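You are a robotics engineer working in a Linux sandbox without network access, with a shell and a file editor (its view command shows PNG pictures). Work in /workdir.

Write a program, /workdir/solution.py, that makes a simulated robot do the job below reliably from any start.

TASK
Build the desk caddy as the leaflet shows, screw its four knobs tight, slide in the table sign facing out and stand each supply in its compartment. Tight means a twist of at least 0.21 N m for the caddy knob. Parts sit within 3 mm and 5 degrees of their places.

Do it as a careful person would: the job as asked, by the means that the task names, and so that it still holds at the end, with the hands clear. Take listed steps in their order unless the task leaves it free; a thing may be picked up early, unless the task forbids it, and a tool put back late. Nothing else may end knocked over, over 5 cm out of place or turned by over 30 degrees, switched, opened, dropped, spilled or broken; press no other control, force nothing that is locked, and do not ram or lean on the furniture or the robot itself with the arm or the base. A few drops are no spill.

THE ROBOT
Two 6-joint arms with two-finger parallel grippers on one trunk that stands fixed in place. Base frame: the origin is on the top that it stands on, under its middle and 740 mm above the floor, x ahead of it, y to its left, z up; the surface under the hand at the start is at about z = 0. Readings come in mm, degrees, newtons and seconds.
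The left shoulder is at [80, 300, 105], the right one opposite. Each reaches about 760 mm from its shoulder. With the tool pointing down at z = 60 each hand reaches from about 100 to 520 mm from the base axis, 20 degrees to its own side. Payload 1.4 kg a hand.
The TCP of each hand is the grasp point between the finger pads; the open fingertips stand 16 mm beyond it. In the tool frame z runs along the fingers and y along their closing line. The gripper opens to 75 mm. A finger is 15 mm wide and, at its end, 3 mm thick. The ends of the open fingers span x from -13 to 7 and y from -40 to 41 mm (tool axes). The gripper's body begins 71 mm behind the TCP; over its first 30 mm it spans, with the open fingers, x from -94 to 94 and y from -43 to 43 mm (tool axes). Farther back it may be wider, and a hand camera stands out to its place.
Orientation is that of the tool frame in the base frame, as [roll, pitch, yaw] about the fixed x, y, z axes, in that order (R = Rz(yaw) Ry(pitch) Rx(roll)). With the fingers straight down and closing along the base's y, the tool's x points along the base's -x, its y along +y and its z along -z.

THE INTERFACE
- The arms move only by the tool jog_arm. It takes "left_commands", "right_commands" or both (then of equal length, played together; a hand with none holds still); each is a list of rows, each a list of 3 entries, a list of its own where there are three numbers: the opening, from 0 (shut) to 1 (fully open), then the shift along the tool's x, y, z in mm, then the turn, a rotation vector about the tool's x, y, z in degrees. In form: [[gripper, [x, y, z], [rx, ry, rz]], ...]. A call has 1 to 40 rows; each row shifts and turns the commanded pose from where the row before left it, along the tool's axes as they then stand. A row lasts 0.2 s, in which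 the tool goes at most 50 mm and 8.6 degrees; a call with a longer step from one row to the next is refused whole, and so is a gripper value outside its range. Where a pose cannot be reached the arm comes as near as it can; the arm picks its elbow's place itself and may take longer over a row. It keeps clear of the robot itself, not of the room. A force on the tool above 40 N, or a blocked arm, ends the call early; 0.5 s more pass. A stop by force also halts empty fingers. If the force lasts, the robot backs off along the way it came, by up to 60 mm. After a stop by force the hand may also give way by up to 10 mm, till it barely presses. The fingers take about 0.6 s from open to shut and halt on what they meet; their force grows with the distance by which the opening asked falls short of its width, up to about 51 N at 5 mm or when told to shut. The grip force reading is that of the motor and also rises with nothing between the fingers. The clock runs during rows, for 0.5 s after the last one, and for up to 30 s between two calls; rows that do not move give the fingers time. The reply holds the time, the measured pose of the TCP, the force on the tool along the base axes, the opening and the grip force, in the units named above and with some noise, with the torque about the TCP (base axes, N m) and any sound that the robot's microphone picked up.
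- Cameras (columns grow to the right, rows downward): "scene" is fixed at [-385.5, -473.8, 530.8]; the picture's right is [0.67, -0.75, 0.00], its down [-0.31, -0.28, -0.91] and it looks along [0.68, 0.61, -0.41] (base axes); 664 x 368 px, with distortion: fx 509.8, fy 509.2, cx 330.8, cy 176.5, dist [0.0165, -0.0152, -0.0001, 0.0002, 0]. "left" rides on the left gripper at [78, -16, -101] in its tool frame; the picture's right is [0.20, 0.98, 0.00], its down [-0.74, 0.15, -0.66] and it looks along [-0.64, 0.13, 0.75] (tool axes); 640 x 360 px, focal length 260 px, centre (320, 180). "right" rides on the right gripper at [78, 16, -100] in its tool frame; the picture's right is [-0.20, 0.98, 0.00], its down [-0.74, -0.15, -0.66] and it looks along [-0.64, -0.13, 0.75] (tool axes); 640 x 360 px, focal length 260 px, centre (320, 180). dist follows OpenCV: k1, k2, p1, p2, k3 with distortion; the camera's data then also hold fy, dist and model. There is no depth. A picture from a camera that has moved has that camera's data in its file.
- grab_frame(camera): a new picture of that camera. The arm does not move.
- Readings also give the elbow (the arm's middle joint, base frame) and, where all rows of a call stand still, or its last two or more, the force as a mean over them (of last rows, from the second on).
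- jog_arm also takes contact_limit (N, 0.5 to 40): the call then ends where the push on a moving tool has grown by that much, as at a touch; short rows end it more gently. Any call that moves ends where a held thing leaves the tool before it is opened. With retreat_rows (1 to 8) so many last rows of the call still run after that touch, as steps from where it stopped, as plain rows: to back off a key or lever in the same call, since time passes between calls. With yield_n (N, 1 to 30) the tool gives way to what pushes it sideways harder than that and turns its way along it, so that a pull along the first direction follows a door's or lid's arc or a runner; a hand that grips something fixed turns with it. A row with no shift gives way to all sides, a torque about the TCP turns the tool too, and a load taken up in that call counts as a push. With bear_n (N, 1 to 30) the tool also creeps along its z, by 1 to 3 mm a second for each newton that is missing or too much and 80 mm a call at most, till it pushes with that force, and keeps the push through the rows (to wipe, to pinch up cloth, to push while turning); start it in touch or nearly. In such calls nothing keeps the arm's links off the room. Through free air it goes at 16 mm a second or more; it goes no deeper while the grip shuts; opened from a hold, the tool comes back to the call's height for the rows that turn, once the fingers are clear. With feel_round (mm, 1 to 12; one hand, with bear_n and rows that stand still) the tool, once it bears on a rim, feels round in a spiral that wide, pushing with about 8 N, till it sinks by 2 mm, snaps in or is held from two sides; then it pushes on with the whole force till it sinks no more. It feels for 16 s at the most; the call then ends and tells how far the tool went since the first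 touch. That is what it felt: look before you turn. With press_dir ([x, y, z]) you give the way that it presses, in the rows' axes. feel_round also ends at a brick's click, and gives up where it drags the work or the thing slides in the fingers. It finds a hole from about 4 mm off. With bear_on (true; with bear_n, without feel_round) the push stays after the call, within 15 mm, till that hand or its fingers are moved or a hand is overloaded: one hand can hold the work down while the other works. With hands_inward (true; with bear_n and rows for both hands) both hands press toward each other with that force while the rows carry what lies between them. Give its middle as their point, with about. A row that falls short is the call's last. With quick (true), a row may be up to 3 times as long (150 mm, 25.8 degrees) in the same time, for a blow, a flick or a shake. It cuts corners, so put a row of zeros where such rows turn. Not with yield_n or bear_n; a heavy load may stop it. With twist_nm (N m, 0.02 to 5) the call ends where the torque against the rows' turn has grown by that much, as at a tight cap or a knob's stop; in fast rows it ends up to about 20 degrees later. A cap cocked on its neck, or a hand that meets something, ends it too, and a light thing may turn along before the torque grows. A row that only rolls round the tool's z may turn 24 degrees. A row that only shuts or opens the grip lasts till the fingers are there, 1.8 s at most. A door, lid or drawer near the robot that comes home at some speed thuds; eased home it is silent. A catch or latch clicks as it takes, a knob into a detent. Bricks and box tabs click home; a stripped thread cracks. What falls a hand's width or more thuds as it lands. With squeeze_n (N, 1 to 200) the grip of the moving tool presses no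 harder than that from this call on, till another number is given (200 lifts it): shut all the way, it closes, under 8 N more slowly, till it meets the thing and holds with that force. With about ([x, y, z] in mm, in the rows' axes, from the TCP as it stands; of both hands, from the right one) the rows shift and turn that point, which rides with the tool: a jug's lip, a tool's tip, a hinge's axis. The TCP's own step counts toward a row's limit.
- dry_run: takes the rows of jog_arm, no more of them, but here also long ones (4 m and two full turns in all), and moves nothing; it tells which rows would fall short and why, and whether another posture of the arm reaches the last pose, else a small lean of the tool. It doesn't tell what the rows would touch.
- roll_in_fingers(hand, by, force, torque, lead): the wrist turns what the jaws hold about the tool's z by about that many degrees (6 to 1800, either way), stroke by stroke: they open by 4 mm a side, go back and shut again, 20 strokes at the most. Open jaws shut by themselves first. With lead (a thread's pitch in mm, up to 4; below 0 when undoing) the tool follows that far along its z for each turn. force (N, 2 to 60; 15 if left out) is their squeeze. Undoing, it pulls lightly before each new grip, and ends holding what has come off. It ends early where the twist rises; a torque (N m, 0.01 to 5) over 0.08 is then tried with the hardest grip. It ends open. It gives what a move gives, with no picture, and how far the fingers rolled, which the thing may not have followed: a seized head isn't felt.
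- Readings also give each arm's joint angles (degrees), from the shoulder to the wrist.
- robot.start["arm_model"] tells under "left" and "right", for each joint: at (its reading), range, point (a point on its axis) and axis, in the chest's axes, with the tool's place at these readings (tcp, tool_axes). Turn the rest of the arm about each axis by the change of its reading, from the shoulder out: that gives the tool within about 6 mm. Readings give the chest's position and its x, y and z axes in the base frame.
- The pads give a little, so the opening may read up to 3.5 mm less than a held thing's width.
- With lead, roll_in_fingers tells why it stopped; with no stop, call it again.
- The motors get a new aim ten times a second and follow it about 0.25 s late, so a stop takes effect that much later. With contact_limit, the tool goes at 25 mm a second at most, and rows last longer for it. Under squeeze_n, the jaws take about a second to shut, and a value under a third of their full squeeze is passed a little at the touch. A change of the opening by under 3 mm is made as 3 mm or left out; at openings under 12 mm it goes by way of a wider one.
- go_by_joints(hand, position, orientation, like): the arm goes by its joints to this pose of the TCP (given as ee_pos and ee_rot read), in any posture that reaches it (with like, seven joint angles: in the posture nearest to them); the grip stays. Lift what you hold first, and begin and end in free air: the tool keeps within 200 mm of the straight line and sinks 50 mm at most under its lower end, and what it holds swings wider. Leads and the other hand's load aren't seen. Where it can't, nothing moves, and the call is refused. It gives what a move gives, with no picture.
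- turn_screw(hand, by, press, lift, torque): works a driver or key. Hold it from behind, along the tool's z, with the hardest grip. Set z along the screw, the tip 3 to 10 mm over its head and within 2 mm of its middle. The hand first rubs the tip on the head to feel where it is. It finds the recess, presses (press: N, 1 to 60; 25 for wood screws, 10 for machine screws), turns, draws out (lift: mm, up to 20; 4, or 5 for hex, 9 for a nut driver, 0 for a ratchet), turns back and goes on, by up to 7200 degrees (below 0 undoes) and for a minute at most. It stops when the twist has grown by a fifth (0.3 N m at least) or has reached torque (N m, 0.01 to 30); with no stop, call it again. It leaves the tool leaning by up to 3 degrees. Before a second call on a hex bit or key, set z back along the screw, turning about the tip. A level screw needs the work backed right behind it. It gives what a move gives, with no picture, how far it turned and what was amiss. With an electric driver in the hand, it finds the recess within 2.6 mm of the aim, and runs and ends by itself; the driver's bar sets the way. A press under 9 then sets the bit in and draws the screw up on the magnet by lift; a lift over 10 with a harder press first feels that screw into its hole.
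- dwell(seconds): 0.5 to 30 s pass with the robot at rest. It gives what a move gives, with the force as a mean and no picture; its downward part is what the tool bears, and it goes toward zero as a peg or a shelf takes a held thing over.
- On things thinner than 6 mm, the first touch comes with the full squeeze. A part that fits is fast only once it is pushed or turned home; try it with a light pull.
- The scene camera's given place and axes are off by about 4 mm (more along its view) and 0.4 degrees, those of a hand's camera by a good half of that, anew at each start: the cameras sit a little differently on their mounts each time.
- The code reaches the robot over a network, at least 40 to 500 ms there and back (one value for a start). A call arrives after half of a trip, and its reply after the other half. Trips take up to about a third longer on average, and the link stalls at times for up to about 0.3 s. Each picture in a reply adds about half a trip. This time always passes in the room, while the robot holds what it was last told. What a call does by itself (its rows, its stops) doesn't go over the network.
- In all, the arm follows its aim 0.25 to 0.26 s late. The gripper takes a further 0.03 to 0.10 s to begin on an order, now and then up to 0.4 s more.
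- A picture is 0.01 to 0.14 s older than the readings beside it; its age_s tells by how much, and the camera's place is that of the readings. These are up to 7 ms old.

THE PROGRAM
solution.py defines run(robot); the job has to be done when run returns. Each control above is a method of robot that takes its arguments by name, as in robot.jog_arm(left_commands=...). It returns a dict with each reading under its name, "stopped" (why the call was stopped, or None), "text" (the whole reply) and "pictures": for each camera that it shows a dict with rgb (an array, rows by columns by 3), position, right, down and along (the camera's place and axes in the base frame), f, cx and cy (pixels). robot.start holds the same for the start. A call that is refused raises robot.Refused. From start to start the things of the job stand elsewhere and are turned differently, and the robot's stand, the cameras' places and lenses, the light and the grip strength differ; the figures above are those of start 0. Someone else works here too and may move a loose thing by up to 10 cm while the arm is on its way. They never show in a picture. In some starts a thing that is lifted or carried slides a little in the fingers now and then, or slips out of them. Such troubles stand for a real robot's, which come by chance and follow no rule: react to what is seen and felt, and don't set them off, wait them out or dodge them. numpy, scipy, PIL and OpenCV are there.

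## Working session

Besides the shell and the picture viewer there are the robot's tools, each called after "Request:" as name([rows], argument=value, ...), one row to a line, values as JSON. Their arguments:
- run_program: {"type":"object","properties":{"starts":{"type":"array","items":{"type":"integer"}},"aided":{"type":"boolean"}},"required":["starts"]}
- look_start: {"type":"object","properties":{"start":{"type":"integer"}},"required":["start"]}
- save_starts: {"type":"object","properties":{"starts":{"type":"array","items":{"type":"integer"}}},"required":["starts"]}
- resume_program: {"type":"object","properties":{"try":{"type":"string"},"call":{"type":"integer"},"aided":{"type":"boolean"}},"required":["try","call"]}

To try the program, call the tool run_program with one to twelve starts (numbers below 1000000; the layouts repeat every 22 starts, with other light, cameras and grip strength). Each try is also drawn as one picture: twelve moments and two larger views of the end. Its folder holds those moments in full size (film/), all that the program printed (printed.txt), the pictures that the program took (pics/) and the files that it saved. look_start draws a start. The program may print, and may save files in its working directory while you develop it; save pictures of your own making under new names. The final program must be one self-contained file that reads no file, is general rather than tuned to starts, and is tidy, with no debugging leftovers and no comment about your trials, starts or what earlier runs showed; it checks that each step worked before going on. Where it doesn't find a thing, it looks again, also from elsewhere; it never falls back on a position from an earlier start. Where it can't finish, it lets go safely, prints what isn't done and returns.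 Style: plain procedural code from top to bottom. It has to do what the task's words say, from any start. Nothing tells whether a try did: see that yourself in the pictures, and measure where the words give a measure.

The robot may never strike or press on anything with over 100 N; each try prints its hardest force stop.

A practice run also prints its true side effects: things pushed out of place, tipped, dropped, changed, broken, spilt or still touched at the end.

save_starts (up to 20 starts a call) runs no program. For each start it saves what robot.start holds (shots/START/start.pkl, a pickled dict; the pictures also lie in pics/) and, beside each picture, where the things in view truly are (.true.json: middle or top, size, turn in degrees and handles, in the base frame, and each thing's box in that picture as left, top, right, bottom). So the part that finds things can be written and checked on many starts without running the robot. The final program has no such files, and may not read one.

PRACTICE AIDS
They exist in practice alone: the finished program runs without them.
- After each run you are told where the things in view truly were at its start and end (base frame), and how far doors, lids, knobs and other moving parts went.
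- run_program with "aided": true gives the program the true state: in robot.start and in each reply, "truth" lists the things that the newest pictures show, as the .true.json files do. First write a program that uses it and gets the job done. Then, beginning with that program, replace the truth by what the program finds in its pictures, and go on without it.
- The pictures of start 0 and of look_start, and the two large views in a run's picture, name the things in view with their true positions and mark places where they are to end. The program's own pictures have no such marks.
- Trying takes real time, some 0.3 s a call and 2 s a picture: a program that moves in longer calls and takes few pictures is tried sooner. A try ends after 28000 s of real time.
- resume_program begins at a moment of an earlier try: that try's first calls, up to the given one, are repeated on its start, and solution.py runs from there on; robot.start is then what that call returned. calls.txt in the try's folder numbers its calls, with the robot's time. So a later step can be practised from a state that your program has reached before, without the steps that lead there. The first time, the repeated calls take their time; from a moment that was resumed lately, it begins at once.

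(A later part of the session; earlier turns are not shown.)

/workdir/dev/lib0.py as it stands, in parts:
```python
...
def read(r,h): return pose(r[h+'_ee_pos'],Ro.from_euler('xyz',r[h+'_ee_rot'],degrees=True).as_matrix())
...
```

```bash
cd /workdir && cat src/i_skills.py
```

```text
# ---------------------------------------------------------------- taking and letting go

AT_GRASP = [2.2, 2.2, 2.2, 2, 2, 2.5]


def shows(job, view, thing, span):
    """Fits a standing thing to this view, looking wider if need be; tells whether it is there."""
    return locate(job, view, thing, span, 6) or locate(job, view, thing, 48, 3)


def see(job, view, thing, span=6):
    if not shows(job, view, thing, span):
        thing["state"] = "lost"
        raise RuntimeError(f"the {thing['name']} is not where it was")


def see_held(job, view):
    thing = job["held"][view["hand"]]
    if not locate_in_hand(job, view, thing):
        raise RuntimeError(f"the {thing['name']} does not sit in the fingers as it should")


def reach_round(job, hand, thing, grasp, part):
    """Brings the open fingers to this grasp, guided by the camera; gives up if the thing stands otherwise than planned."""
    planned, lags = thing["pose"], []
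    before = backed_off(job, hand, planned @ grasp, part["standoff"])
    short = inv(planned) @ backed_off(job, hand, planned @ grasp, SHORT)
    if job["opening"][hand] > part["opening"] + 10:
        set_opening(job, hand, part["opening"], rest=3)
    job["opening"][hand] = part["opening"]
    travel(job, hand, joints_to_reach(job, hand, before))
    for attempt in range(8):
        view = look(job, hand)
        see(job, view, thing, 6 if attempt else 28)
        at = thing["pose"] @ grasp
        if not is_near(planned, thing["pose"], 10):
            move_straight(job, hand, before)
            return False
        way = joints_to_reach(job, hand, np.array([thing["pose"] @ short, at, drawn_up(job, hand, at, thing)]))
        if not attempt and not would_follow(job, hand, way):
            job["failed at"][hand].append(way[1])
            return False
        miss = offset(thing["pose"] @ short, view["tool"])
        note("reach miss", miss)
        if (np.abs(miss) < np.array([1.8, 1.5, 4, 1.3, 1.3, 1.3]) * (1 + attempt / 8)).all():
            move_straight(job, hand, at @ inv(view["tool"]) @ true_pose(job, hand, job["aim"][hand]), 8, 3)
            if settle(job, hand, at, AT_GRASP):
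                return True
            break
        approach(job, hand, thing["pose"] @ short, lags, -8 * at[:3, Z])
    raise RuntimeError(f"the hand does not settle over the {thing['name']}")


def shut_on(job, hand, thickness, squeeze=200):
    """Shuts the fingers; tells whether they hold something of this thickness."""
    set_opening(job, hand, 0, rest=6, squeeze_n=squeeze)
    width = job["reading"][hand + "_gripper_width"]
    note("width", width, thickness)
    return max(1.2, thickness - 4) < width < thickness + 2.5


def take(job, hand, thing, grasp):
    """Picks up a standing thing, unless the hand has it already; tells whether it stood and is held as planned."""
    if job["held"][hand]:
        return True
    if not reach_round(job, hand, thing, grasp, thing):
        return False
    view = look(job, hand)
    locate(job, view, thing)
    note("at grasp", offset(thing["pose"] @ grasp, view["tool"]))
    gently = askew(thing, grasp) > 3 and not thing["rack"]
    if not shut_on(job, hand, thing["thickness"] + askew(thing, grasp) / 6, 10 if gently else thing["squeeze"]):
        raise RuntimeError(f"the fingers missed the {thing['name']}")
    grip = flat_grip(flattened(thing, grasp), inv(thing["pose"]) @ view["tool"])
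    thing.update({"state": "held", "grip": grip, "flat grip": grip, "fits": [], "taken at": thing["pose"], "tries": 0})
    job["held"][hand] = thing
    start = true_pose(job, hand, job["aim"][hand])
    move_straight(job, hand, eased(job, hand, raised(start, LIFT), start[Z, 3], -1), 8)
    move_straight(job, hand, drawn_up(job, hand, start, thing), 8, squeeze_n=thing["squeeze"])
    see_held(job, look(job, hand))
    if is_near(grip, thing["grip"], 4):
        thing["taken at"] = view["tool"] @ thing["grip"]
    return is_near(grip, thing["grip"], 8)


def note_sag(job, hand):
    """Notes how far the free hand hangs under its aim."""
    job["sag"] = -held_up(job, hand)


def open_up(job, hand, thickness):
    """Takes the push off and opens the fingers a little."""
    carry_on(job, hand, [0, 0, held_up(job, hand) + job["sag"]])
    set_opening(job, hand, thickness + WAY_OUT, rest=3)


def let_go(job, hand):
    thing = job["held"][hand]
    open_up(job, hand, thing["thickness"])
    job["held"][hand], thing["state"] = None, "lost"
    carry_on(job, hand, [0, 0, 45], mm=12)


def touch_down(job, hand, height):
    """Lowers the held thing by this height and on till the table bears it."""
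    for step in (height + 5, 3, 3, 3):
        carry_on(job, hand, [0, 0, -step], mm=4)
        if held_up(job, hand) + job["sag"] > 2.5:
            return


def set_down(job, hand, spot):
    """Puts the held thing on the table, or back in its rack."""
    thing, lags = job["held"][hand], []
    travel(job, hand, joints_to_reach(job, hand, raised(spot, 40) @ inv(thing["grip"])))
    for _ in range(3):
        see_held(job, look(job, hand))
        approach(job, hand, raised(spot, 12 + 6 * thing["rack"]) @ inv(thing["grip"]), lags, [0, 0, 10])
    note_sag(job, hand)
    if not thing["rack"]:
        touch_down(job, hand, (true_pose(job, hand) @ thing["grip"] - spot)[Z, 3])
    elif not slide_down(job, hand, inv(job["caddy"]["pose"]) @ spot, 18, 0, 5):
        thing["taken at"] = thing["taken at"] @ upright(*job["random"].normal(0, [2.5, 1.5]))
        raise RuntimeError(f"the {thing['name']} does not go back into its rack")
    let_go(job, hand)
    thing.update(state="loose", pose=spot, rest=thing["rests"][int(spot[Z, Z] < 0.5)])
    see(job, look(job, hand), thing, 12)


def relay(job, hand, thing, grasp, spot):
    if take(job, hand, thing, grasp):
        set_down(job, hand, spot)


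def slide_caddy(job, hand, part, grasp, goal):
    """Slides and turns the caddy on the table by one of its parts."""
    caddy = job["caddy"]
    if not reach_round(job, hand, caddy, grasp, part):
        return
    note_sag(job, hand)
    shut_on(job, hand, part["thickness"])
    path, aim = slide_path(caddy["pose"], goal), true_pose(job, hand, job["aim"][hand])
    drive(job, hand, joints_to_reach(job, hand, path @ inv(caddy["pose"]) @ aim))
    caddy["pose"] = levelled(true_pose(job, hand) @ inv(grasp), np.eye(4))
    open_up(job, hand, part["thickness"])
    carry_on(job, hand, [0, 0, 50], mm=12)
    see(job, look(job, hand), caddy, 16)


# ---------------------------------------------------------------- putting things into the caddy

SEARCH = [(0, 0), (0, 0), (0, 0.8), (0, -0.8), (0.8, 0), (-0.8, 0), (0.8, 1.4), (-0.8, -1.4)]


def from_seat(job, hand, seat, q=None):
    """How far the held thing is from its seat in the caddy, along and about the seat's axes."""
    return offset(job["caddy"]["pose"] @ seat, true_pose(job, hand, q) @ job["held"][hand]["grip"])


def line_up(job, hand, place, lags):
    """Brings the held thing to this place over the caddy, guided by the camera."""
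    thing, caddy = job["held"][hand], job["caddy"]
    for attempt in range(10):
        approach(job, hand, caddy["pose"] @ place @ inv(thing["grip"]), lags, [0, 0, 10])
        view = look(job, hand)
        see(job, view, caddy)
        see_held(job, view)
        miss = from_seat(job, hand, place)
        note("line up miss", miss)
        if (np.abs(miss) < np.array([0.9, 0.8, 2.5, 0.9, 0.9, 0.7 if has_heading(thing) else 9]) * (1 + attempt / 6)).all():
            return note_sag(job, hand)
    raise RuntimeError(f"the {thing['name']} does not settle over its seat")


def lower_to(job, hand, seat, height):
    """Leads the held thing toward this height over its seat; tells how high it has come to rest."""
    carry_on(job, hand, [0, 0, height - from_seat(job, hand, seat, job["aim"][hand])[Z] + job["sag"]], mm=4)
    note("lower", height, from_seat(job, hand, seat), job["reading"][hand + "_wrist_force"])
    return from_seat(job, hand, seat)[Z]


def jiggle(job, hand, seat, size):
    """Shifts and turns the held thing a little each way, to free it from an edge."""
    frame, start = job["caddy"]["pose"] @ seat, true_pose(job, hand, job["aim"][hand])
    steps = size * np.array([(1, 0, 0), (0, 1, 0.4), (-1, 0, 0), (0, -1, -0.4), (0.7, 0.7, -0.4), (-0.7, -0.7, 0.4), (0.3, 0.3, 0), (0, 0, 0)])
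    drive(job, hand, joints_to_reach(job, hand, np.array([frame @ upright(x, y, 0, yaw) @ inv(frame) @ start for x, y, yaw in steps])))
    note("jiggle", from_seat(job, hand, seat))
    return from_seat(job, hand, seat)[Z]


def slide_down(job, hand, seat, start, end, slack):
    """Leads the held thing down between two heights, freeing it where it catches; tells whether it got there."""
    for height in np.linspace(start, end, int((start - end) / 9) + 2)[1:]:
        reached = lower_to(job, hand, seat, height - 3 * (height == end))
        allowed = height + (slack if height == end else max(slack, 3.5))
        for size in (1.3, 2.5, 4):
            if reached > allowed:
                reached = jiggle(job, hand, seat, size)
        if reached > allowed:
            return False
    return True


def enter_level(job, hand, seat, lags, _):
    entry = job["held"][hand]["entry"]
    line_up(job, hand, raised(seat, entry + 3), lags)
    return lower_to(job, hand, seat, entry - 7) < entry - 3.5


def enter_by_corner(job, hand, seat, lags, end):
    """Dips one corner of a plate into its groove, pushes it home there and brings the other corner down."""
    plate = job["held"][hand]
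    half, mouth = plate["model"]["bounds"][1][X], raised(seat, plate["entry"])

    def place(x, y, z, slant, yaw):
        tilt = end * slant * np.degrees(np.arcsin(4 / half))
        return mouth @ pose([end * (half + x), y, z], spin(Z, yaw) @ spin(Y, tilt)) @ pose([-end * half, 0, 0])

    def postures(keys):
        return joints_to_reach(job, hand, job["caddy"]["pose"] @ np.array([place(*key) for key in keys]) @ inv(plate["grip"]))

    def lead(*keys):
        """Leads the plate through these places; tells the heights of its two corners over the mouth."""
        steps = [k for a, b in zip(keys, keys[1:]) for k in np.linspace(a, b, int(np.abs(np.subtract(a, b)).max() / 1.5) + 3)[1:]]
        drive(job, hand, postures(steps) + usual_lag(lags))
        corners = apply(inv(job["caddy"]["pose"] @ mouth) @ true_pose(job, hand) @ plate["grip"], np.outer([end, -end], [half, 0, 0]))
        note("corners", corners[0, X] * end - half, corners[:, Y], corners[:, Z], job["reading"][hand + "_wrist_force"])
        return corners[:, Z]

    room, other_room = (joint_room(postures([(0, 0, z, slant, 0) for z in (-6, 13)])).min() for slant in (1, -1))
    if room < min(other_room, 3):
        end = -end
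    over, dipped, level = (-1.8, 0, 3, 1, 0), (-1.8, 0, -5.5, 1, 0), (2.5, 0, -6, 0, 0)
    line_up(job, hand, place(*over), lags)
    if lead(over, dipped)[0] > -3 and lead(dipped, (-1.8, 3, -5.5, 1, 0), (-1.8, -3, -5.5, 1, 0), dipped)[0] > -3:
        return False
    if lead(dipped, (3, 0, -6, 1, 0), level).max() > -3:
        lead(level, (2.5, 0, -6, 0, 2.2), (2.5, 0, -6, 0, -2.2), level)
    return lead(level, (0, 0, -9, 0, 0)).max() < -3.5


def insert(job, hand, seat):
    """Feels for the mouth of the seat and slides the held thing in."""
    thing, lags = job["held"][hand], []
    for attempt, (x, y) in enumerate(SEARCH):
        enter = enter_by_corner if thing["rack"] else enter_level
        if (enter(job, hand, seat @ upright(x, y), lags, (-1) ** attempt)
                and slide_down(job, hand, seat, thing["entry"] - 9, thing["release"], thing["slack"] * (1 + attempt / 4.5))):
            return
        lower_to(job, hand, seat, thing["entry"] + 12)
    raise RuntimeError(f"the {thing['name']} does not go in")


def is_seated(job, view, thing, place):
    """Tells whether the view shows the thing at this place in the caddy."""
    expected = job["caddy"]["pose"] @ place
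    bodies = [dict(thing, pose=expected)] + scene(job, view, dict(thing, pose=expected))[1:]
    share = fit(view, bodies, [1, 1, 4, 1, 1, 1 if has_heading(thing) else 1e-3], stages=ROUGH_TO_FINE[1:])
    miss = offset(expected, bodies[0]["pose"])
    note("seated", thing["name"], share, colour_share(view, bodies), miss)
    return share > 0.3 and colour_match(view, bodies, share) > 0.3 and np.abs(miss).max() < 4.5


def check_seated(job, hand, thing, place):
    """Looks whether the thing that was let go sits at this place in the caddy, also from other sides."""
    view = look(job, hand)
    for _ in range(3):
        if shows(job, view, job["caddy"], 12) and is_seated(job, view, thing, place):
            return
        view, = look_over(job, hand, apply(job["caddy"]["pose"], CADDY_OUTLINE), 1, [view]) or [view]
    raise RuntimeError(f"the {thing['name']} does not sit in its seat")


def build_in(job, thing, seat, state):
    thing.update(state=state, seat=seat)
    job["caddy"]["model"] = joined([(BASE, np.eye(4))] + [(t["model"], t["seat"]) for t in job["things"] if is_in(t)])


def build(job, hand, thing, grasp, seat):
    """Takes a thing, puts it into its seat and checks that it is there."""
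    caddy, threaded = job["caddy"], bool(thing["swing"])
    if not take(job, hand, thing, grasp):
        return
    travel(job, hand, joints_to_reach(job, hand, caddy["pose"] @ raised(seat, waiting_height(job, thing)) @ inv(thing["grip"])))
    planned, grip = caddy["pose"], thing["grip"]
    view = look(job, hand)
    see(job, view, caddy, 16)
    see_held(job, view)
    if not (is_near(planned, caddy["pose"], 15) and is_near(grip, thing["grip"], 8)):
        return
    checkpoint(job, "over the seat " + thing["name"])
    thing["tries"] += 1
    move_straight(job, hand, caddy["pose"] @ raised(seat, thing["entry"] + 16) @ inv(thing["grip"]), 15)
    (start_thread if threaded else insert)(job, hand, seat)
    let_go(job, hand)
    check_seated(job, hand, thing, raised(seat, THREAD * threaded))
    build_in(job, thing, seat, "started" if threaded else "built")


# ---------------------------------------------------------------- screwing the knobs

THREAD, PULL, FREE_TURNS, MOST_TURNS = 6.0, 11, 5.6, 9
IDLE_TWIST, SNUG, TIGHT, JAMMED = 0.08, 0.12, 0.29, 0.7
AT_KNOB = [2.2, 2.2, 1.5, 2, 2, 4]


def twist_on(job, hand):
    return job["reading"][hand + "_moment"][Z]


def turn_round(job, hand, start, angles, force=0, middle=np.zeros(3), **options):
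    """Turns the aim from start through these clockwise angles round a point of the tool; tells whether a twist ended that."""
    axis = pose(apply(start, middle))
    path = pressing(job, hand, axis @ pose(R=spin(Z, -angles)) @ inv(axis) @ start, force)
    allowed = np.minimum.accumulate(may_take(hand, path, job["reading"][hand + "_gripper_width"], 2, 4))
    if allowed.mean() < 0.5:
        raise RuntimeError("the hand has no room to turn the knob")
    grown = drive(job, hand, path[allowed], **options)
    note("turn", angles[-1], grown, twist_on(job, hand), job["reading"][hand + "_wrist_force"], job["reading"][hand + "_gripper_width"], (inv(job["caddy"]["pose"]) @ true_pose(job, hand))[Z, 3] - RIM - 0.6, job["reading"][hand + "_moment"][:2], np.cross((job["caddy"]["pose"] - start)[:3, 3], [0, 0, force * 0.0006])[:2], offset(start, true_pose(job, hand)))
    return grown


def angles_up_to(degrees, step):
    return np.linspace(0, degrees, int(degrees / step + 1.99))


def comes_along(job, hand, seat):
    """Pulls lightly at the held knob; tells whether the caddy rises with it, or at least is not seen to stay."""
    caddy, knob = job["caddy"], job["held"][hand]
    for pull in (PULL, 2 * PULL):
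        lower_to(job, hand, seat, THREAD + pull)
        view, fits = look(job, hand), []
        for rise in (0, pull / 2):
            seen = dict(caddy, pose=raised(caddy["pose"], rise))
            share = fit(view, [seen] + scene(job, view, caddy)[1:], [4, 4, 8, 3, 3, 3])
            fits.append((share, offset(seen["pose"] @ seat, knob["pose"])[Z]))
        note("pull", np.array(fits).ravel())
        if max(fits)[0] < 0.45 or max(fits)[1] < THREAD + pull / 2:
            return True
    return False


def start_thread(job, hand, seat):
    """Sets the knob on its stud, gives it a first turn and tries whether the thread has caught."""
    knob = job["held"][hand]
    line_up(job, hand, raised(seat, knob["entry"] + 4), [])
    lower_to(job, hand, seat, THREAD - 4)
    jiggle(job, hand, seat, 1.8)
    knob.update(state="threaded", seat=seat, turned=-knob["swing"][-1], idle=[IDLE_TWIST], twists=[0], pulls=0)
    turn_round(job, hand, true_pose(job, hand, job["aim"][hand]), angles_up_to(knob["turned"], STROKE_STEP)[1:], middle=knob["grip"][:3, 3])
    if not comes_along(job, hand, seat):
        knob["state"] = "held"
        raise RuntimeError("the knob's thread has not caught")
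    lower_to(job, hand, seat, THREAD - 1)


def is_tight(knob):
    """Whether the knob has borne enough twist; a little less will do once it has been pulled at several times."""
    twists = sorted(knob["twists"])
    return max(np.mean(twists[-3:]), twists[-1] - 0.06) > TIGHT - 0.02 * np.clip(knob["pulls"] - 2, 0, 2)


def pull_tight(job, hand, knob, start):
    """Turns a snug knob on in small steps and notes the twist beyond that of idle turning; tells whether it is snug indeed."""
    idle = max(IDLE_TWIST, np.median(knob["idle"]))
    for step in range(10):
        turn_round(job, hand, start, 3.5 * (step + np.array([0, 0.5, 1])), min(15 + knob["pulls"], PRESS))
        knob["twists"].append(twist_on(job, hand) - idle)
        if is_tight(knob):
            break
    note("PULLED", np.array(knob["twists"][-step - 1:]), idle)
    snug = max(knob["twists"][-step - 1:]) > SNUG
    knob["pulls"] += snug
    return snug


def tighten(job, hand, knob, grasps):
    """Turns a knob through these grasps, stroke by stroke, till it is snug, and then pulls it tight."""
    caddy, stroke, snug = job["caddy"], STROKE_STEP * (len(grasps) - 1), knob["pulls"] > 0
    if not reach_round(job, hand, caddy, grasps[0], knob):
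        return
    while settle(job, hand, caddy["pose"] @ grasps[0], AT_KNOB):
        if knob["turned"] > MOST_TURNS * 360:
            knob["turned"] -= 720
            raise RuntimeError("the knob does not come tight")
        if not shut_on(job, hand, knob["thickness"]):
            build_in(job, knob, None, "lost")
            raise RuntimeError("the knob is not on its stud")
        start = true_pose(job, hand, job["aim"][hand])
        if snug:
            snug = pull_tight(job, hand, knob, start)
        elif knob["turned"] + stroke < FREE_TURNS * 360:
            snug = turn_round(job, hand, start, angles_up_to(stroke, 3 * STROKE_STEP), 4, quick=True, twist_nm=JAMMED)
            knob["idle"].append(twist_on(job, hand))
        else:
            turn_round(job, hand, start, np.zeros(1), 11)
            snug = turn_round(job, hand, start, angles_up_to(stroke, STROKE_STEP)[1:], 11, twist_nm=SNUG)
        angle = wrap(yaw_of(start @ inv(true_pose(job, hand))) - 150) + 150
        knob["turned"] += max(30, angle)
        move_straight(job, hand, turned(start, -angle), 12, 8, rest=0)
        job["opening"][hand] = knob["thickness"] + WAY_BACK
        if is_tight(knob):
            knob["state"] = "built"
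            drive(job, hand, [], rest=3)
            break
        back = np.r_[[angle] * 3, np.linspace(angle, 0, int(abs(angle) / 22) + 2)]
        drive(job, hand, joints_to_reach(job, hand, raised(turned(start, -back), 1)), quick=True)
        see(job, look(job, hand), caddy, 12)
    carry_on(job, hand, [0, 0, 45], mm=12)
    see(job, look(job, hand), caddy, 12)
```

```bash
cd /workdir && cp -r src src_056 && python3 tools/build.py dev/m1.py && python3 -c "import ast;ast.parse(open('solution.py').read())" && wc solution.py && cat dev/m1.py && cat tools/build.py
```

```text
2497 lines
  2497  16121 129690 solution.py
def relink(job):
    job.setdefault('lead',dict.fromkeys(SIDE,np.zeros(6)));job.setdefault('aim known',dict.fromkeys(SIDE,False));job.setdefault('barred',{h:[] for h in SIDE})
    for t in job['things']+job['racks']: t.setdefault('margin',0);t.setdefault('missing',False)
    for t in job['things']: t.setdefault('twists',[0])
    for t in job['things'][1:]:
        k=[k for k in KINDS if k['name']==t['name']][0]
        t.update({a:b for a,b in k.items() if a!='signs'})
    job['caddy']['model']=joined([(BASE,np.eye(4))]+[(t['model'],t['seat']) for t in job['things'] if is_in(t)]) if any(is_in(t) for t in job['things']) else BASE
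def main(robot):
    job=new_job(Spy(robot)) if STATE is None else restore(robot)
    if STATE is not None: relink(job)
    if STATE is not None or any(attempt(job,survey) for _ in range(3)):
        for kinds in STEPS[:globals().get('LAST',99)]:
            if not do_step(job,kinds): break
    finish_job(job)
import sys,glob,zlib,base64
# build.py [dev/exp.py [RUNDIR CALL]]  -> solution.py ; without arguments the clean final file
src=''.join(open(f).read() for f in sorted(glob.glob('/workdir/src/*.py')))
if len(sys.argv)>1:
    src+='\n'+open('/workdir/dev/hooks.py').read()
    if len(sys.argv)>2:
        d=glob.glob(f'/workdir/runs/{sys.argv[2]}*')[0]
        src+=f"\nSTATE_CALL={sys.argv[3]}\nSTATE='{base64.b64encode(zlib.compress(open(f'{d}/ck_{sys.argv[3]}.pkl','rb').read())).decode()}'\n"
    else: src+='\nSTATE=None\n'
    src+=open(sys.argv[1]).read()
    src+='''
def run(robot):
    try: main(robot)
    except Exception: traceback.print_exc(file=__import__('sys').stdout)
    finally: finish()
'''
else:
    import re
    src=re.sub(r'(?m)^ *(note|checkpoint)\(.*\n','',src).rstrip()+'\n'
compile(src,'solution.py','exec');open('/workdir/solution.py','w').write(src);print(len(src.splitlines()),'lines')
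```

Request:
run_program(starts=[480,482,463,465,467,471,474,478])

```text
start 480: the program ran to its end; ended at 2347 s after 1322 calls; force stops 0; side effects: none; picture: runs/056_start480/film.png
truly, at the start (base frame, mm): caddy base middle [172.0, 474.0, 40.0], turned 76.0 degrees; corner post middle [225.0, 902.0, 33.0], turned -171.0 degrees; corner post middle [94.0, 760.0, 33.0], turned -115.0 degrees; corner post middle [269.0, 785.0, 33.0], turned -16.0 degrees; corner post middle [70.0, 673.0, 33.0], turned -13.0 degrees; red caddy wall middle [153.0, 655.0, 36.0], turned -90.0 degrees; yellow caddy wall middle [244.0, 655.0, 36.0], turned -90.0 degrees; green caddy wall middle [288.0, 655.0, 36.0], turned -90.0 degrees; blue caddy wall middle [200.0, 655.0, 36.0], turned -90.0 degrees; lower divider middle [205.0, 295.0, 35.0], turned -90.0 degrees; upper divider middle [245.0, 295.0, 35.0], turned -90.0 degrees; crayon tube middle [147.0, 199.0, 51.0], turned -133.0 degrees; glue stick middle [-47.0, 228.0, 55.0], turned -86.0 degrees; glue bottle middle [349.0, 240.0, 65.0], turned 155.0 degrees; pencil tube middle [280.0, 98.0, 56.0], turned 19.0 degrees; caddy knob middle [345.0, 365.0, 7.0], turned 166.0 degrees
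truly, at the end (base frame, mm): caddy base middle [72.0, 538.0, 40.0], turned 124.0 degrees; corner post middle [147.0, 524.0, 40.0], turned 124.0 degrees; corner post middle [-4.0, 552.0, 40.0], turned -56.0 degrees; corner post middle [57.0, 463.0, 40.0], turned 34.0 degrees; red caddy wall middle [117.0, 569.0, 41.0], turned 124.0 degrees; yellow caddy wall middle [42.0, 581.0, 41.0], turned -146.0 degrees; green caddy wall middle [29.0, 508.0, 41.0], turned -56.0 degrees; blue caddy wall middle [101.0, 495.0, 41.0], turned 34.0 degrees; lower divider middle [72.0, 538.0, 40.0], turned 124.0 degrees; upper divider middle [72.0, 538.0, 40.0], turned 34.0 degrees; table sign middle [120.0, 571.0, 63.0], turned 124.0 degrees; crayon tube middle [107.0, 530.0, 61.0], turned -40.0 degrees; glue stick middle [79.0, 572.0, 65.0], turned -111.0 degrees; glue bottle middle [38.0, 543.0, 75.0], turned -80.0 degrees; pencil tube middle [65.0, 501.0, 66.0], turned 143.0 degrees; caddy knob middle [-3.0, 552.0, 80.0], turned 130.0 degrees
[1228] Trouble: the caddy is not where it was
[1322] The caddy is built and filled.

start 482: the program ran to its end; ended at 941 s after 650 calls; force stops 0; side effects: none; picture: runs/056_start482/film.png
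truly, at the start (base frame, mm): caddy base middle [214.0, -140.0, 40.0], turned 9.0 degrees; corner post middle [350.0, 49.0, 33.0], turned -39.0 degrees; corner post middle [106.0, 118.0, 33.0], turned -13.0 degrees; corner post middle [29.0, 157.0, 33.0], turned 148.0 degrees; corner post middle [185.0, 157.0, 33.0], turned 66.0 degrees; red caddy wall middle [153.0, 55.0, 36.0], turned -90.0 degrees; yellow caddy wall middle [244.0, 55.0, 36.0], turned -90.0 degrees; green caddy wall middle [288.0, 55.0, 36.0], turned -90.0 degrees; blue caddy wall middle [200.0, 55.0, 36.0], turned -90.0 degrees; lower divider middle [205.0, -305.0, 35.0], turned -90.0 degrees; upper divider middle [245.0, -305.0, 35.0], turned -90.0 degrees; table sign middle [140.0, -305.0, 30.0], turned -90.0 degrees; crayon tube middle [353.0, -131.0, 51.0], turned 144.0 degrees; glue stick middle [3.0, -131.0, 55.0], turned -137.0 degrees; glue bottle middle [302.0, -397.0, 65.0], turned 7.0 degrees; pencil tube middle [137.0, -394.0, 56.0], turned 116.0 degrees
truly, at the end (base frame, mm): caddy base middle [218.0, -134.0, 40.0], turned 149.0 degrees; corner post middle [235.0, -208.0, 40.0], turned 59.0 degrees; corner post middle [143.0, -152.0, 40.0], turned -31.0 degrees; corner post middle [292.0, -116.0, 40.0], turned 149.0 degrees; red caddy wall middle [246.0, -87.0, 41.0], turned 149.0 degrees; green caddy wall middle [190.0, -178.0, 41.0], turned -32.0 degrees; blue caddy wall middle [262.0, -161.0, 41.0], turned 59.0 degrees; lower divider middle [205.0, -305.0, 35.0], turned -90.0 degrees; upper divider middle [245.0, -305.0, 35.0], turned -90.0 degrees; table sign middle [140.0, -305.0, 30.0], turned -90.0 degrees; crayon tube middle [362.0, 51.0, 51.0], turned 154.0 degrees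; glue stick middle [3.0, -131.0, 55.0], turned -137.0 degrees; glue bottle middle [302.0, -397.0, 65.0], turned 7.0 degrees; pencil tube middle [137.0, -394.0, 56.0], turned 116.0 degrees; caddy knob middle [371.0, 146.0, 7.0], turned -137.0 degrees; caddy knob middle [516.0, -374.0, 7.0], turned 21.0 degrees
[521] Trouble: no hand can get on with the lower divider
[522] Trouble: no hand can get on with the lower divider
[532] Trouble: no hand can get on with the lower divider
[592] Trouble: there is no free way
[632] Trouble: no hand can get on with the lower divider
[633] Trouble: no hand can get on with the lower divider
[643] Trouble: no hand can get on with the lower divider
[644] Trouble: no hand can get on with the lower divider
[645] Trouble: no hand can get on with the lower divider
[650] Not done: glue bottle, crayon tube, glue stick, pencil tube, upper divider, lower divider, table sign, knob, knob, knob, knob

start 463: the program ran to its end; ended at 2870 s after 1435 calls; force stops 0; side effects: none; picture: runs/056_start463/film.png
truly, at the start (base frame, mm): caddy base middle [253.0, -191.0, 40.0], turned -105.0 degrees; corner post middle [91.0, -115.0, 33.0], turned 30.0 degrees; corner post middle [141.0, 173.0, 33.0], turned 91.0 degrees; corner post middle [245.0, 131.0, 33.0], turned 111.0 degrees; corner post middle [347.0, -75.0, 33.0], turned 108.0 degrees; red caddy wall middle [203.0, 5.0, 36.0], turned -90.0 degrees; yellow caddy wall middle [294.0, 5.0, 36.0], turned -90.0 degrees; green caddy wall middle [338.0, 5.0, 36.0], turned -90.0 degrees; blue caddy wall middle [250.0, 5.0, 36.0], turned -90.0 degrees; lower divider middle [255.0, -355.0, 35.0], turned -90.0 degrees; upper divider middle [295.0, -355.0, 35.0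], turned -90.0 degrees; table sign middle [190.0, -355.0, 30.0], turned -90.0 degrees; crayon tube middle [168.0, -454.0, 51.0], turned 129.0 degrees; glue stick middle [374.0, -379.0, 55.0], turned -103.0 degrees; glue bottle middle [100.0, -418.0, 65.0], turned -37.0 degrees; pencil tube middle [456.0, -368.0, 56.0], turned 81.0 degrees
truly, at the end (base frame, mm): caddy base middle [157.0, -126.0, 40.0], turned 158.0 degrees; corner post middle [228.0, -96.0, 40.0], turned 158.0 degrees; corner post middle [127.0, -56.0, 40.0], turned -112.0 degrees; corner post middle [187.0, -197.0, 40.0], turned 68.0 degrees; corner post middle [87.0, -156.0, 40.0], turned -22.0 degrees; red caddy wall middle [178.0, -75.0, 41.0], turned 158.0 degrees; yellow caddy wall middle [109.0, -107.0, 41.0], turned -112.0 degrees; green caddy wall middle [137.0, -174.0, 41.0], turned -22.0 degrees; blue caddy wall middle [206.0, -146.0, 41.0], turned 68.0 degrees; lower divider middle [157.0, -126.0, 40.0], turned 158.0 degrees; upper divider middle [158.0, -126.0, 40.0], turned -113.0 degrees; table sign middle [179.0, -72.0, 63.0], turned 158.0 degrees; crayon tube middle [190.0, -110.0, 61.0], turned 137.0 degrees; glue stick middle [143.0, -92.0, 65.0], turned 27.0 degrees; glue bottle middle [124.0, -140.0, 75.0], turned 93.0 degrees; pencil tube middle [456.0, -368.0, 56.0], turned 81.0 degrees
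[561] Trouble: the knob's thread has not caught
[1404] Trouble: no hand can get on with the pencil tube
[1405] Trouble: no hand can get on with the pencil tube
[1415] Trouble: no hand can get on with the pencil tube
[1416] Trouble: no hand can get on with the pencil tube
[1417] Trouble: no hand can get on with the pencil tube
[1418] Trouble: no hand can get on with the pencil tube
[1428] Trouble: no hand can get on with the pencil tube
[1429] Trouble: no hand can get on with the pencil tube
[1430] Trouble: no hand can get on with the pencil tube
[1435] Not done: pencil tube

start 465: the program ran to its end; ended at 2254 s after 1362 calls; force stops 0; side effects: none; picture: runs/056_start465/film.png
truly, at the start (base frame, mm): caddy base middle [230.0, 215.0, 40.0], turned 142.0 degrees; corner post middle [130.0, 450.0, 33.0], turned 148.0 degrees; corner post middle [251.0, 546.0, 33.0], turned -113.0 degrees; corner post middle [160.0, 550.0, 33.0], turned -127.0 degrees; corner post middle [396.0, 527.0, 33.0], turned -14.0 degrees; red caddy wall middle [203.0, 405.0, 36.0], turned -90.0 degrees; yellow caddy wall middle [294.0, 405.0, 36.0], turned -90.0 degrees; green caddy wall middle [338.0, 405.0, 36.0], turned -90.0 degrees; blue caddy wall middle [250.0, 405.0, 36.0], turned -90.0 degrees; lower divider middle [255.0, 45.0, 35.0], turned -90.0 degrees; upper divider middle [295.0, 45.0, 35.0], turned -90.0 degrees; table sign middle [190.0, 45.0, 30.0], turned -90.0 degrees; crayon tube middle [80.0, 63.0, 51.0], turned 169.0 degrees; glue stick middle [576.0, -25.0, 55.0], turned 123.0 degrees; glue bottle middle [-1.0, 152.0, 65.0], turned -177.0 degrees; pencil tube middle [391.0, -231.0, 56.0], turned -7.0 degrees
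truly, at the end (base frame, mm): caddy base middle [277.0, 215.0, 40.0], turned 109.0 degrees; corner post middle [208.0, 249.0, 40.0], turned -71.0 degrees; corner post middle [345.0, 181.0, 40.0], turned 109.0 degrees; corner post middle [243.0, 147.0, 40.0], turned 19.0 degrees; corner post middle [311.0, 284.0, 40.0], turned -161.0 degrees; red caddy wall middle [329.0, 234.0, 41.0], turned 109.0 degrees; yellow caddy wall middle [260.0, 265.0, 41.0], turned -161.0 degrees; green caddy wall middle [227.0, 199.0, 41.0], turned -71.0 degrees; blue caddy wall middle [294.0, 166.0, 41.0], turned 19.0 degrees; lower divider middle [277.0, 216.0, 40.0], turned -71.0 degrees; upper divider middle [277.0, 215.0, 40.0], turned -161.0 degrees; table sign middle [332.0, 235.0, 63.0], turned -71.0 degrees; crayon tube middle [309.0, 197.0, 61.0], turned -67.0 degrees; glue stick middle [289.0, 253.0, 65.0], turned -130.0 degrees; glue bottle middle [243.0, 231.0, 75.0], turned -82.0 degrees; pencil tube middle [256.0, 184.0, 66.0], turned 86.0 degrees
[853] Trouble: the hand has no room to turn the knob
[1195] Trouble: stopped in row 7 (left hand): the held thing left the tool
[1362] The caddy is built and filled.

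start 467: the program ran to its end; ended at 2223 s after 1351 calls; force stops 0; side effects: none; picture: runs/056_start467/film.png
truly, at the start (base frame, mm): caddy base middle [262.0, 4.0, 40.0], turned -78.0 degrees; corner post middle [252.0, 331.0, 33.0], turned -177.0 degrees; corner post middle [448.0, 265.0, 33.0], turned -175.0 degrees; corner post middle [145.0, 286.0, 33.0], turned 81.0 degrees; red caddy wall middle [203.0, 205.0, 36.0], turned -90.0 degrees; yellow caddy wall middle [294.0, 205.0, 36.0], turned -90.0 degrees; green caddy wall middle [338.0, 205.0, 36.0], turned -90.0 degrees; blue caddy wall middle [250.0, 205.0, 36.0], turned -90.0 degrees; lower divider middle [255.0, -155.0, 35.0], turned -90.0 degrees; upper divider middle [295.0, -155.0, 35.0], turned -90.0 degrees; table sign middle [190.0, -155.0, 30.0], turned -90.0 degrees; crayon tube middle [255.0, -287.0, 51.0], turned 101.0 degrees; glue stick middle [364.0, -273.0, 55.0], turned -36.0 degrees; glue bottle middle [356.0, -170.0, 65.0], turned 73.0 degrees; pencil tube middle [122.0, -174.0, 56.0], turned -145.0 degrees; caddy knob middle [384.0, 32.0, 7.0], turned -163.0 degrees
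truly, at the end (base frame, mm): caddy base middle [261.0, 53.0, 40.0], turned -106.0 degrees; corner post middle [224.0, 119.0, 40.0], turned -106.0 degrees; corner post middle [328.0, 90.0, 40.0], turned 164.0 degrees; corner post middle [299.0, -14.0, 40.0], turned 74.0 degrees; corner post middle [194.0, 15.0, 40.0], turned -16.0 degrees; red caddy wall middle [208.0, 67.0, 41.0], turned -106.0 degrees; yellow caddy wall middle [247.0, 2.0, 41.0], turned -16.0 degrees; green caddy wall middle [312.0, 38.0, 41.0], turned 75.0 degrees; blue caddy wall middle [275.0, 103.0, 41.0], turned 164.0 degrees; lower divider middle [261.0, 52.0, 40.0], turned -106.0 degrees; upper divider middle [261.0, 52.0, 40.0], turned 164.0 degrees; table sign middle [204.0, 68.0, 63.0], turned -106.0 degrees; crayon tube middle [242.0, 83.0, 61.0], turned -125.0 degrees; glue stick middle [232.0, 34.0, 65.0], turned -82.0 degrees; glue bottle middle [277.0, 21.0, 75.0], turned 88.0 degrees; pencil tube middle [290.0, 70.0, 66.0], turned -101.0 degrees
[836] Trouble: the knob is not where it was
[1351] The caddy is built and filled.

start 471: the program ran to its end; ended at 946 s after 522 calls; force stops 0; side effects: none; picture: runs/056_start471/film.png
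truly, at the start (base frame, mm): caddy base middle [197.0, 501.0, 40.0], turned 159.0 degrees; corner post middle [148.0, 627.0, 33.0], turned -105.0 degrees; corner post middle [461.0, 867.0, 33.0], turned -51.0 degrees; corner post middle [351.0, 494.0, 33.0], turned -29.0 degrees; corner post middle [40.0, 663.0, 33.0], turned -142.0 degrees; red caddy wall middle [203.0, 705.0, 36.0], turned -90.0 degrees; yellow caddy wall middle [294.0, 705.0, 36.0], turned -90.0 degrees; green caddy wall middle [338.0, 705.0, 36.0], turned -90.0 degrees; blue caddy wall middle [250.0, 705.0, 36.0], turned -90.0 degrees; lower divider middle [255.0, 345.0, 35.0], turned -90.0 degrees; upper divider middle [295.0, 345.0, 35.0], turned -90.0 degrees; table sign middle [190.0, 345.0, 30.0], turned -90.0 degrees; crayon tube middle [280.0, 151.0, 51.0], turned 113.0 degrees; glue stick middle [404.0, 523.0, 55.0], turned -158.0 degrees; glue bottle middle [388.0, 390.0, 65.0], turned 144.0 degrees; pencil tube middle [101.0, 101.0, 56.0], turned -159.0 degrees
truly, at the end (base frame, mm): caddy base middle [197.0, 528.0, 40.0], turned 118.0 degrees; corner post middle [220.0, 601.0, 40.0], turned -152.0 degrees; corner post middle [461.0, 867.0, 33.0], turned -51.0 degrees; corner post middle [174.0, 455.0, 40.0], turned 27.0 degrees; corner post middle [270.0, 505.0, 40.0], turned 117.0 degrees; red caddy wall middle [203.0, 705.0, 36.0], turned -90.0 degrees; yellow caddy wall middle [294.0, 705.0, 36.0], turned -90.0 degrees; green caddy wall middle [338.0, 705.0, 36.0], turned -90.0 degrees; blue caddy wall middle [250.0, 705.0, 36.0], turned -90.0 degrees; lower divider middle [255.0, 345.0, 35.0], turned -90.0 degrees; upper divider middle [295.0, 345.0, 35.0], turned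 -90.0 degrees; table sign middle [190.0, 345.0, 30.0], turned -90.0 degrees; crayon tube middle [280.0, 151.0, 51.0], turned 113.0 degrees; glue stick middle [404.0, 523.0, 55.0], turned -158.0 degrees; glue bottle middle [388.0, 390.0, 65.0], turned 144.0 degrees; pencil tube middle [101.0, 101.0, 56.0], turned -159.0 degrees
[286] Trouble: the fingers missed the post
[303] Trouble: the fingers missed the post
[317] Trouble: the fingers missed the post
[331] Trouble: the fingers missed the post
[350] Trouble: the fingers missed the post
[360] Trouble: the hand does not settle over the post
[494] Trouble: the fingers missed the post
[507] Trouble: the fingers missed the post
[517] Trouble: the fingers missed the post
[522] Not done: glue bottle, crayon tube, glue stick, pencil tube, red wall, yellow wall, green wall, blue wall, upper divider, lower divider, table sign, post, knob, knob, knob, knob

start 474: the program ran to its end; ended at 2552 s after 1398 calls; force stops 0; side effects: none; picture: runs/056_start474/film.png
truly, at the start (base frame, mm): caddy base middle [188.0, -55.0, 40.0], turned -108.0 degrees; corner post middle [388.0, 72.0, 33.0], turned -173.0 degrees; corner post middle [395.0, 232.0, 33.0], turned -173.0 degrees; corner post middle [273.0, 222.0, 33.0], turned -111.0 degrees; corner post middle [23.0, 122.0, 33.0], turned -60.0 degrees; red caddy wall middle [203.0, 105.0, 36.0], turned -90.0 degrees; yellow caddy wall middle [294.0, 105.0, 36.0], turned -90.0 degrees; green caddy wall middle [338.0, 105.0, 36.0], turned -90.0 degrees; blue caddy wall middle [250.0, 105.0, 36.0], turned -90.0 degrees; lower divider middle [255.0, -255.0, 35.0], turned -90.0 degrees; upper divider middle [295.0, -255.0, 35.0], turned -90.0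 degrees; table sign middle [190.0, -255.0, 30.0], turned -90.0 degrees; crayon tube middle [390.0, -94.0, 51.0], turned 167.0 degrees; glue stick middle [393.0, -165.0, 55.0], turned 31.0 degrees; glue bottle middle [39.0, -157.0, 65.0], turned 104.0 degrees; pencil tube middle [317.0, -149.0, 56.0], turned 97.0 degrees
truly, at the end (base frame, mm): caddy base middle [120.0, -37.0, 40.0], turned -6.0 degrees; corner post middle [179.0, 11.0, 40.0], turned 174.0 degrees; corner post middle [71.0, 22.0, 40.0], turned -95.0 degrees; corner post middle [61.0, -85.0, 40.0], turned -6.0 degrees; corner post middle [168.0, -96.0, 40.0], turned 84.0 degrees; red caddy wall middle [114.0, -92.0, 41.0], turned -6.0 degrees; yellow caddy wall middle [171.0, -42.0, 41.0], turned 84.0 degrees; green caddy wall middle [125.0, 15.0, 41.0], turned 174.0 degrees; blue caddy wall middle [68.0, -31.0, 41.0], turned -96.0 degrees; lower divider middle [120.0, -36.0, 40.0], turned 174.0 degrees; upper divider middle [120.0, -36.0, 40.0], turned -96.0 degrees; table sign middle [113.0, -95.0, 63.0], turned -6.0 degrees; crayon tube middle [93.0, -60.0, 61.0], turned -109.0 degrees; glue stick middle [141.0, -65.0, 65.0], turned 56.0 degrees; glue bottle middle [145.0, -11.0, 75.0], turned 142.0 degrees; pencil tube middle [97.0, -8.0, 66.0], turned 90.0 degrees
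[1260] Trouble: a pose is out of reach
[1261] Trouble: a pose is out of reach
[1398] The caddy is built and filled.

start 478: the program ran to its end; ended at 2292 s after 1295 calls; force stops 0; side effects: none; picture: runs/056_start478/film.png
truly, at the start (base frame, mm): caddy base middle [143.0, 1.0, 40.0], turned 178.0 degrees; corner post middle [30.0, 122.0, 33.0], turned 167.0 degrees; corner post middle [353.0, 37.0, 33.0], turned 132.0 degrees; corner post middle [311.0, 422.0, 33.0], turned -122.0 degrees; corner post middle [403.0, 263.0, 33.0], turned 179.0 degrees; red caddy wall middle [203.0, 155.0, 36.0], turned -90.0 degrees; yellow caddy wall middle [294.0, 155.0, 36.0], turned -90.0 degrees; green caddy wall middle [338.0, 155.0, 36.0], turned -90.0 degrees; blue caddy wall middle [250.0, 155.0, 36.0], turned -90.0 degrees; lower divider middle [255.0, -205.0, 35.0], turned -90.0 degrees; upper divider middle [295.0, -205.0, 35.0], turned -90.0 degrees; crayon tube middle [250.0, -321.0, 51.0], turned -32.0 degrees; glue stick middle [393.0, -282.0, 55.0], turned 130.0 degrees; glue bottle middle [262.0, -81.0, 65.0], turned 87.0 degrees; pencil tube middle [429.0, -393.0, 56.0], turned 2.0 degrees; caddy knob middle [396.0, -120.0, 7.0], turned -140.0 degrees
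truly, at the end (base frame, mm): caddy base middle [165.0, -8.0, 40.0], turned -161.0 degrees; corner post middle [96.0, 25.0, 40.0], turned -71.0 degrees; corner post middle [234.0, -42.0, 40.0], turned 109.0 degrees; corner post middle [132.0, -77.0, 40.0], turned 19.0 degrees; corner post middle [199.0, 60.0, 40.0], turned -161.0 degrees; red caddy wall middle [147.0, 44.0, 41.0], turned -161.0 degrees; yellow caddy wall middle [116.0, -26.0, 41.0], turned -71.0 degrees; green caddy wall middle [182.0, -58.0, 41.0], turned 19.0 degrees; blue caddy wall middle [215.0, 9.0, 41.0], turned 109.0 degrees; lower divider middle [165.0, -8.0, 40.0], turned -161.0 degrees; upper divider middle [165.0, -9.0, 40.0], turned -71.0 degrees; table sign middle [145.0, 47.0, 63.0], turned -161.0 degrees; crayon tube middle [179.0, 25.0, 61.0], turned 107.0 degrees; glue stick middle [130.0, 1.0, 65.0], turned 104.0 degrees; glue bottle middle [151.0, -44.0, 75.0], turned 151.0 degrees; pencil tube middle [196.0, -25.0, 66.0], turned 96.0 degrees
[283] Trouble: a pose is out of reach
[778] Trouble: a pose is out of reach
[1295] The caddy is built and filled.
```

View /workdir/runs/056_start465/film.png

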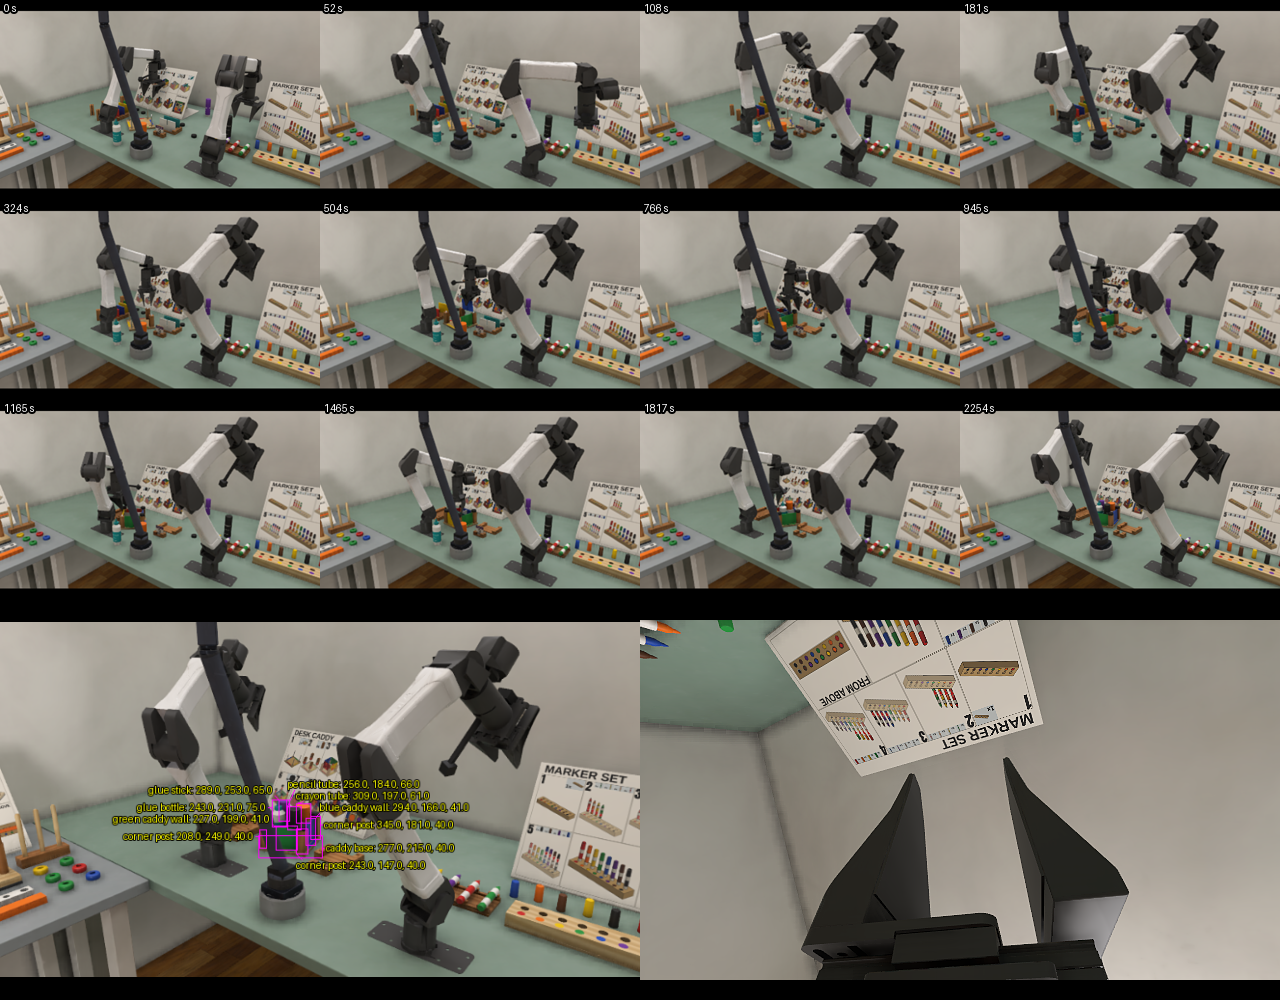

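```bash
cd /workdir && cat tools/nt.sh && grep -n -i "sign" runs/056_start465/notes.txt | cut -c1-220 | tail -50
```

```text
#!/bin/bash
# nt.sh RUNDIR FROM TO [exclude pattern] : notes between two calls
awk -v a=$2 -v b=$3 '{c=substr($1,2)+0; if(c>=a&&c<=b) print}' /workdir/runs/$1/notes.txt | grep -v -E "${4:-^$}" | sed -E 's/  +/ /g; s/\[ /[/g; s/ \]/]/g' | cut -c1-${5:-150}
1251:[409 572s] signs [ 0. -3.] [ 0.   -6.66]
1255:[411 573s] signs [ 0. -3.] [ 0.   -9.66]
1783:[963 1486s] CHECKPOINT before table sign
1784:[963 1486s] direct table sign inf
1794:[977 1513s] CHECKPOINT before table sign
1795:[977 1513s] direct table sign 1.44
1796:[977 1513s] choice building_plans build left table sign 0.0 [  0.   -58.45  38.  ] -180.0
1797:[980 1518s] signs [-2.76  0.  ] [-0.85 -3.51]
1798:[980 1518s] locate table sign 0.81 0.75 [ -0.04  -0.28   0.38   0.72  -0.57 179.57]
1799:[981 1519s] CHECKPOINT before table sign
1800:[981 1519s] direct table sign 1.38
1801:[981 1519s] choice building_plans build left table sign 15.0 [  0.   -58.45  38.  ] 0.0
1802:[984 1521s] signs [ 0.   -0.28] [-3.51 -3.61]
1803:[984 1521s] locate table sign 0.84 0.66 [ 0.56 -0.84  0.78  0.63  0.35  0.5 ]
1806:[987 1523s] signs [-0.71  0.  ] [-3.51 -3.89]
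1807:[987 1523s] locate table sign 0.85 0.61 [ -0.44   1.26  -0.91  -0.02  -0.36 179.98]
1808:[988 1524s] CHECKPOINT before table sign
1809:[988 1524s] direct table sign 1.46
1810:[988 1524s] choice building_plans build left table sign 0.0 [  0.   -58.45  38.  ] -180.0
1811:[991 1525s] signs [-1.84  0.  ] [-3.89 -4.22]
1812:[991 1525s] locate table sign 0.78 0.76 [ -0.38  -0.01   0.28   0.02  -0.6  179.71]
1813:[992 1526s] CHECKPOINT before table sign
1814:[992 1526s] direct table sign 1.39
1815:[992 1526s] choice building_plans build left table sign 15.0 [  0.   -58.45  38.  ] 0.0
1816:[995 1528s] signs [-1.55  0.  ] [-4.22 -5.73]
1817:[995 1528s] locate table sign 0.85 0.68 [  -1.11   -1.23   -0.59   -0.28    0.43 -179.66]
1818:[996 1529s] CHECKPOINT before table sign
1819:[996 1529s] direct table sign 1.46
1820:[996 1529s] choice building_plans build left table sign 0.0 [  0.   -58.45  38.  ] -180.0
1821:[999 1530s] signs [-2.33  0.  ] [-5.73 -5.78]
1822:[999 1530s] locate table sign 0.68 0.76 [ -1.09  -1.08   0.42   0.35  -0.29 179.73]
1823:[1000 1532s] CHECKPOINT before table sign
1824:[1000 1532s] direct table sign 1.39
1825:[1000 1532s] choice building_plans build left table sign 15.0 [  0.   -58.45  38.  ] 0.0
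1826:[1003 1534s] signs [-0.32  0.  ] [-5.78 -8.05]
1827:[1003 1534s] locate table sign 0.78 0.67 [-0.05 -0.87  0.46  0.07 -0.01  0.28]
1830:[1006 1536s] signs [ 0.   -0.72] [-6.09 -8.05]
1831:[1006 1536s] locate table sign 0.79 0.63 [ 0.81  1.03  0.52 -0.04 -0.15 -0.18]
1834:[1008 1537s] signs [-3.  0.] [-6.09 -8.78]
1835:[1008 1537s] locate table sign 0.79 0.55 [ -1.57  -0.47  -1.34   0.88   0.19 179.75]
1838:[1012 1542s] in hand table sign 0.36 0.51 [-3.61  0.   -2.2   0.52 -6.9   1.39] [-3.61  0.   -2.2   0.52 -6.9   1.39]
1840:[1015 1545s] in hand table sign 0.42 0.42 [-2.6   0.39  1.19 -0.02  1.27 -1.14] [-2.6   0.31  1.19  0.57  1.28  0.23]
1841:[1015 1545s] CHECKPOINT over the seat table sign
1844:[1018 1548s] in hand table sign 0.34 0.34 [-2.62 -0.16  0.44 -0.17  1.28 -0.45] [-2.62  0.14  0.44  0.4   1.29 -0.21]
1848:[1020 1551s] in hand table sign 0.39 0.39 [-0.55  0.04  0.13  0.14  0.88 -0.09] [-0.55  0.18  0.13  0.54  0.88 -0.3 ]
1861:[1031 1571s] in hand table sign 0.46 0.46 [ 1.08  0.08 -0.46 -0.18  0.23  0.06] [ 0.8   0.24 -0.4   0.29  0.67 -0.19]
1865:[1033 1573s] in hand table sign 0.49 0.49 [ 2.    0.22 -0.33 -0.09  0.07  0.06] [ 2.    0.4  -0.35  0.31  0.74 -0.15]
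1869:[1035 1575s] in hand table sign 0.45 0.45 [ 1.32  0.1   0.42 -0.05  1.02  0.28] [1.32 0.5  0.43 0.26 1.02 0.14]
1876:[1040 1586s] in hand table sign 0.4 0.4 [-1.96 -0.14 -0.21 -0.    0.17 -0.34] [-1.3   0.31  0.02  0.28  0.68 -0.34]
1887:[1052 1606s] seated table sign 0.87 0.65 [ 0.32 -0.11  0.66 -0.16  0.32 -0.  ]
```

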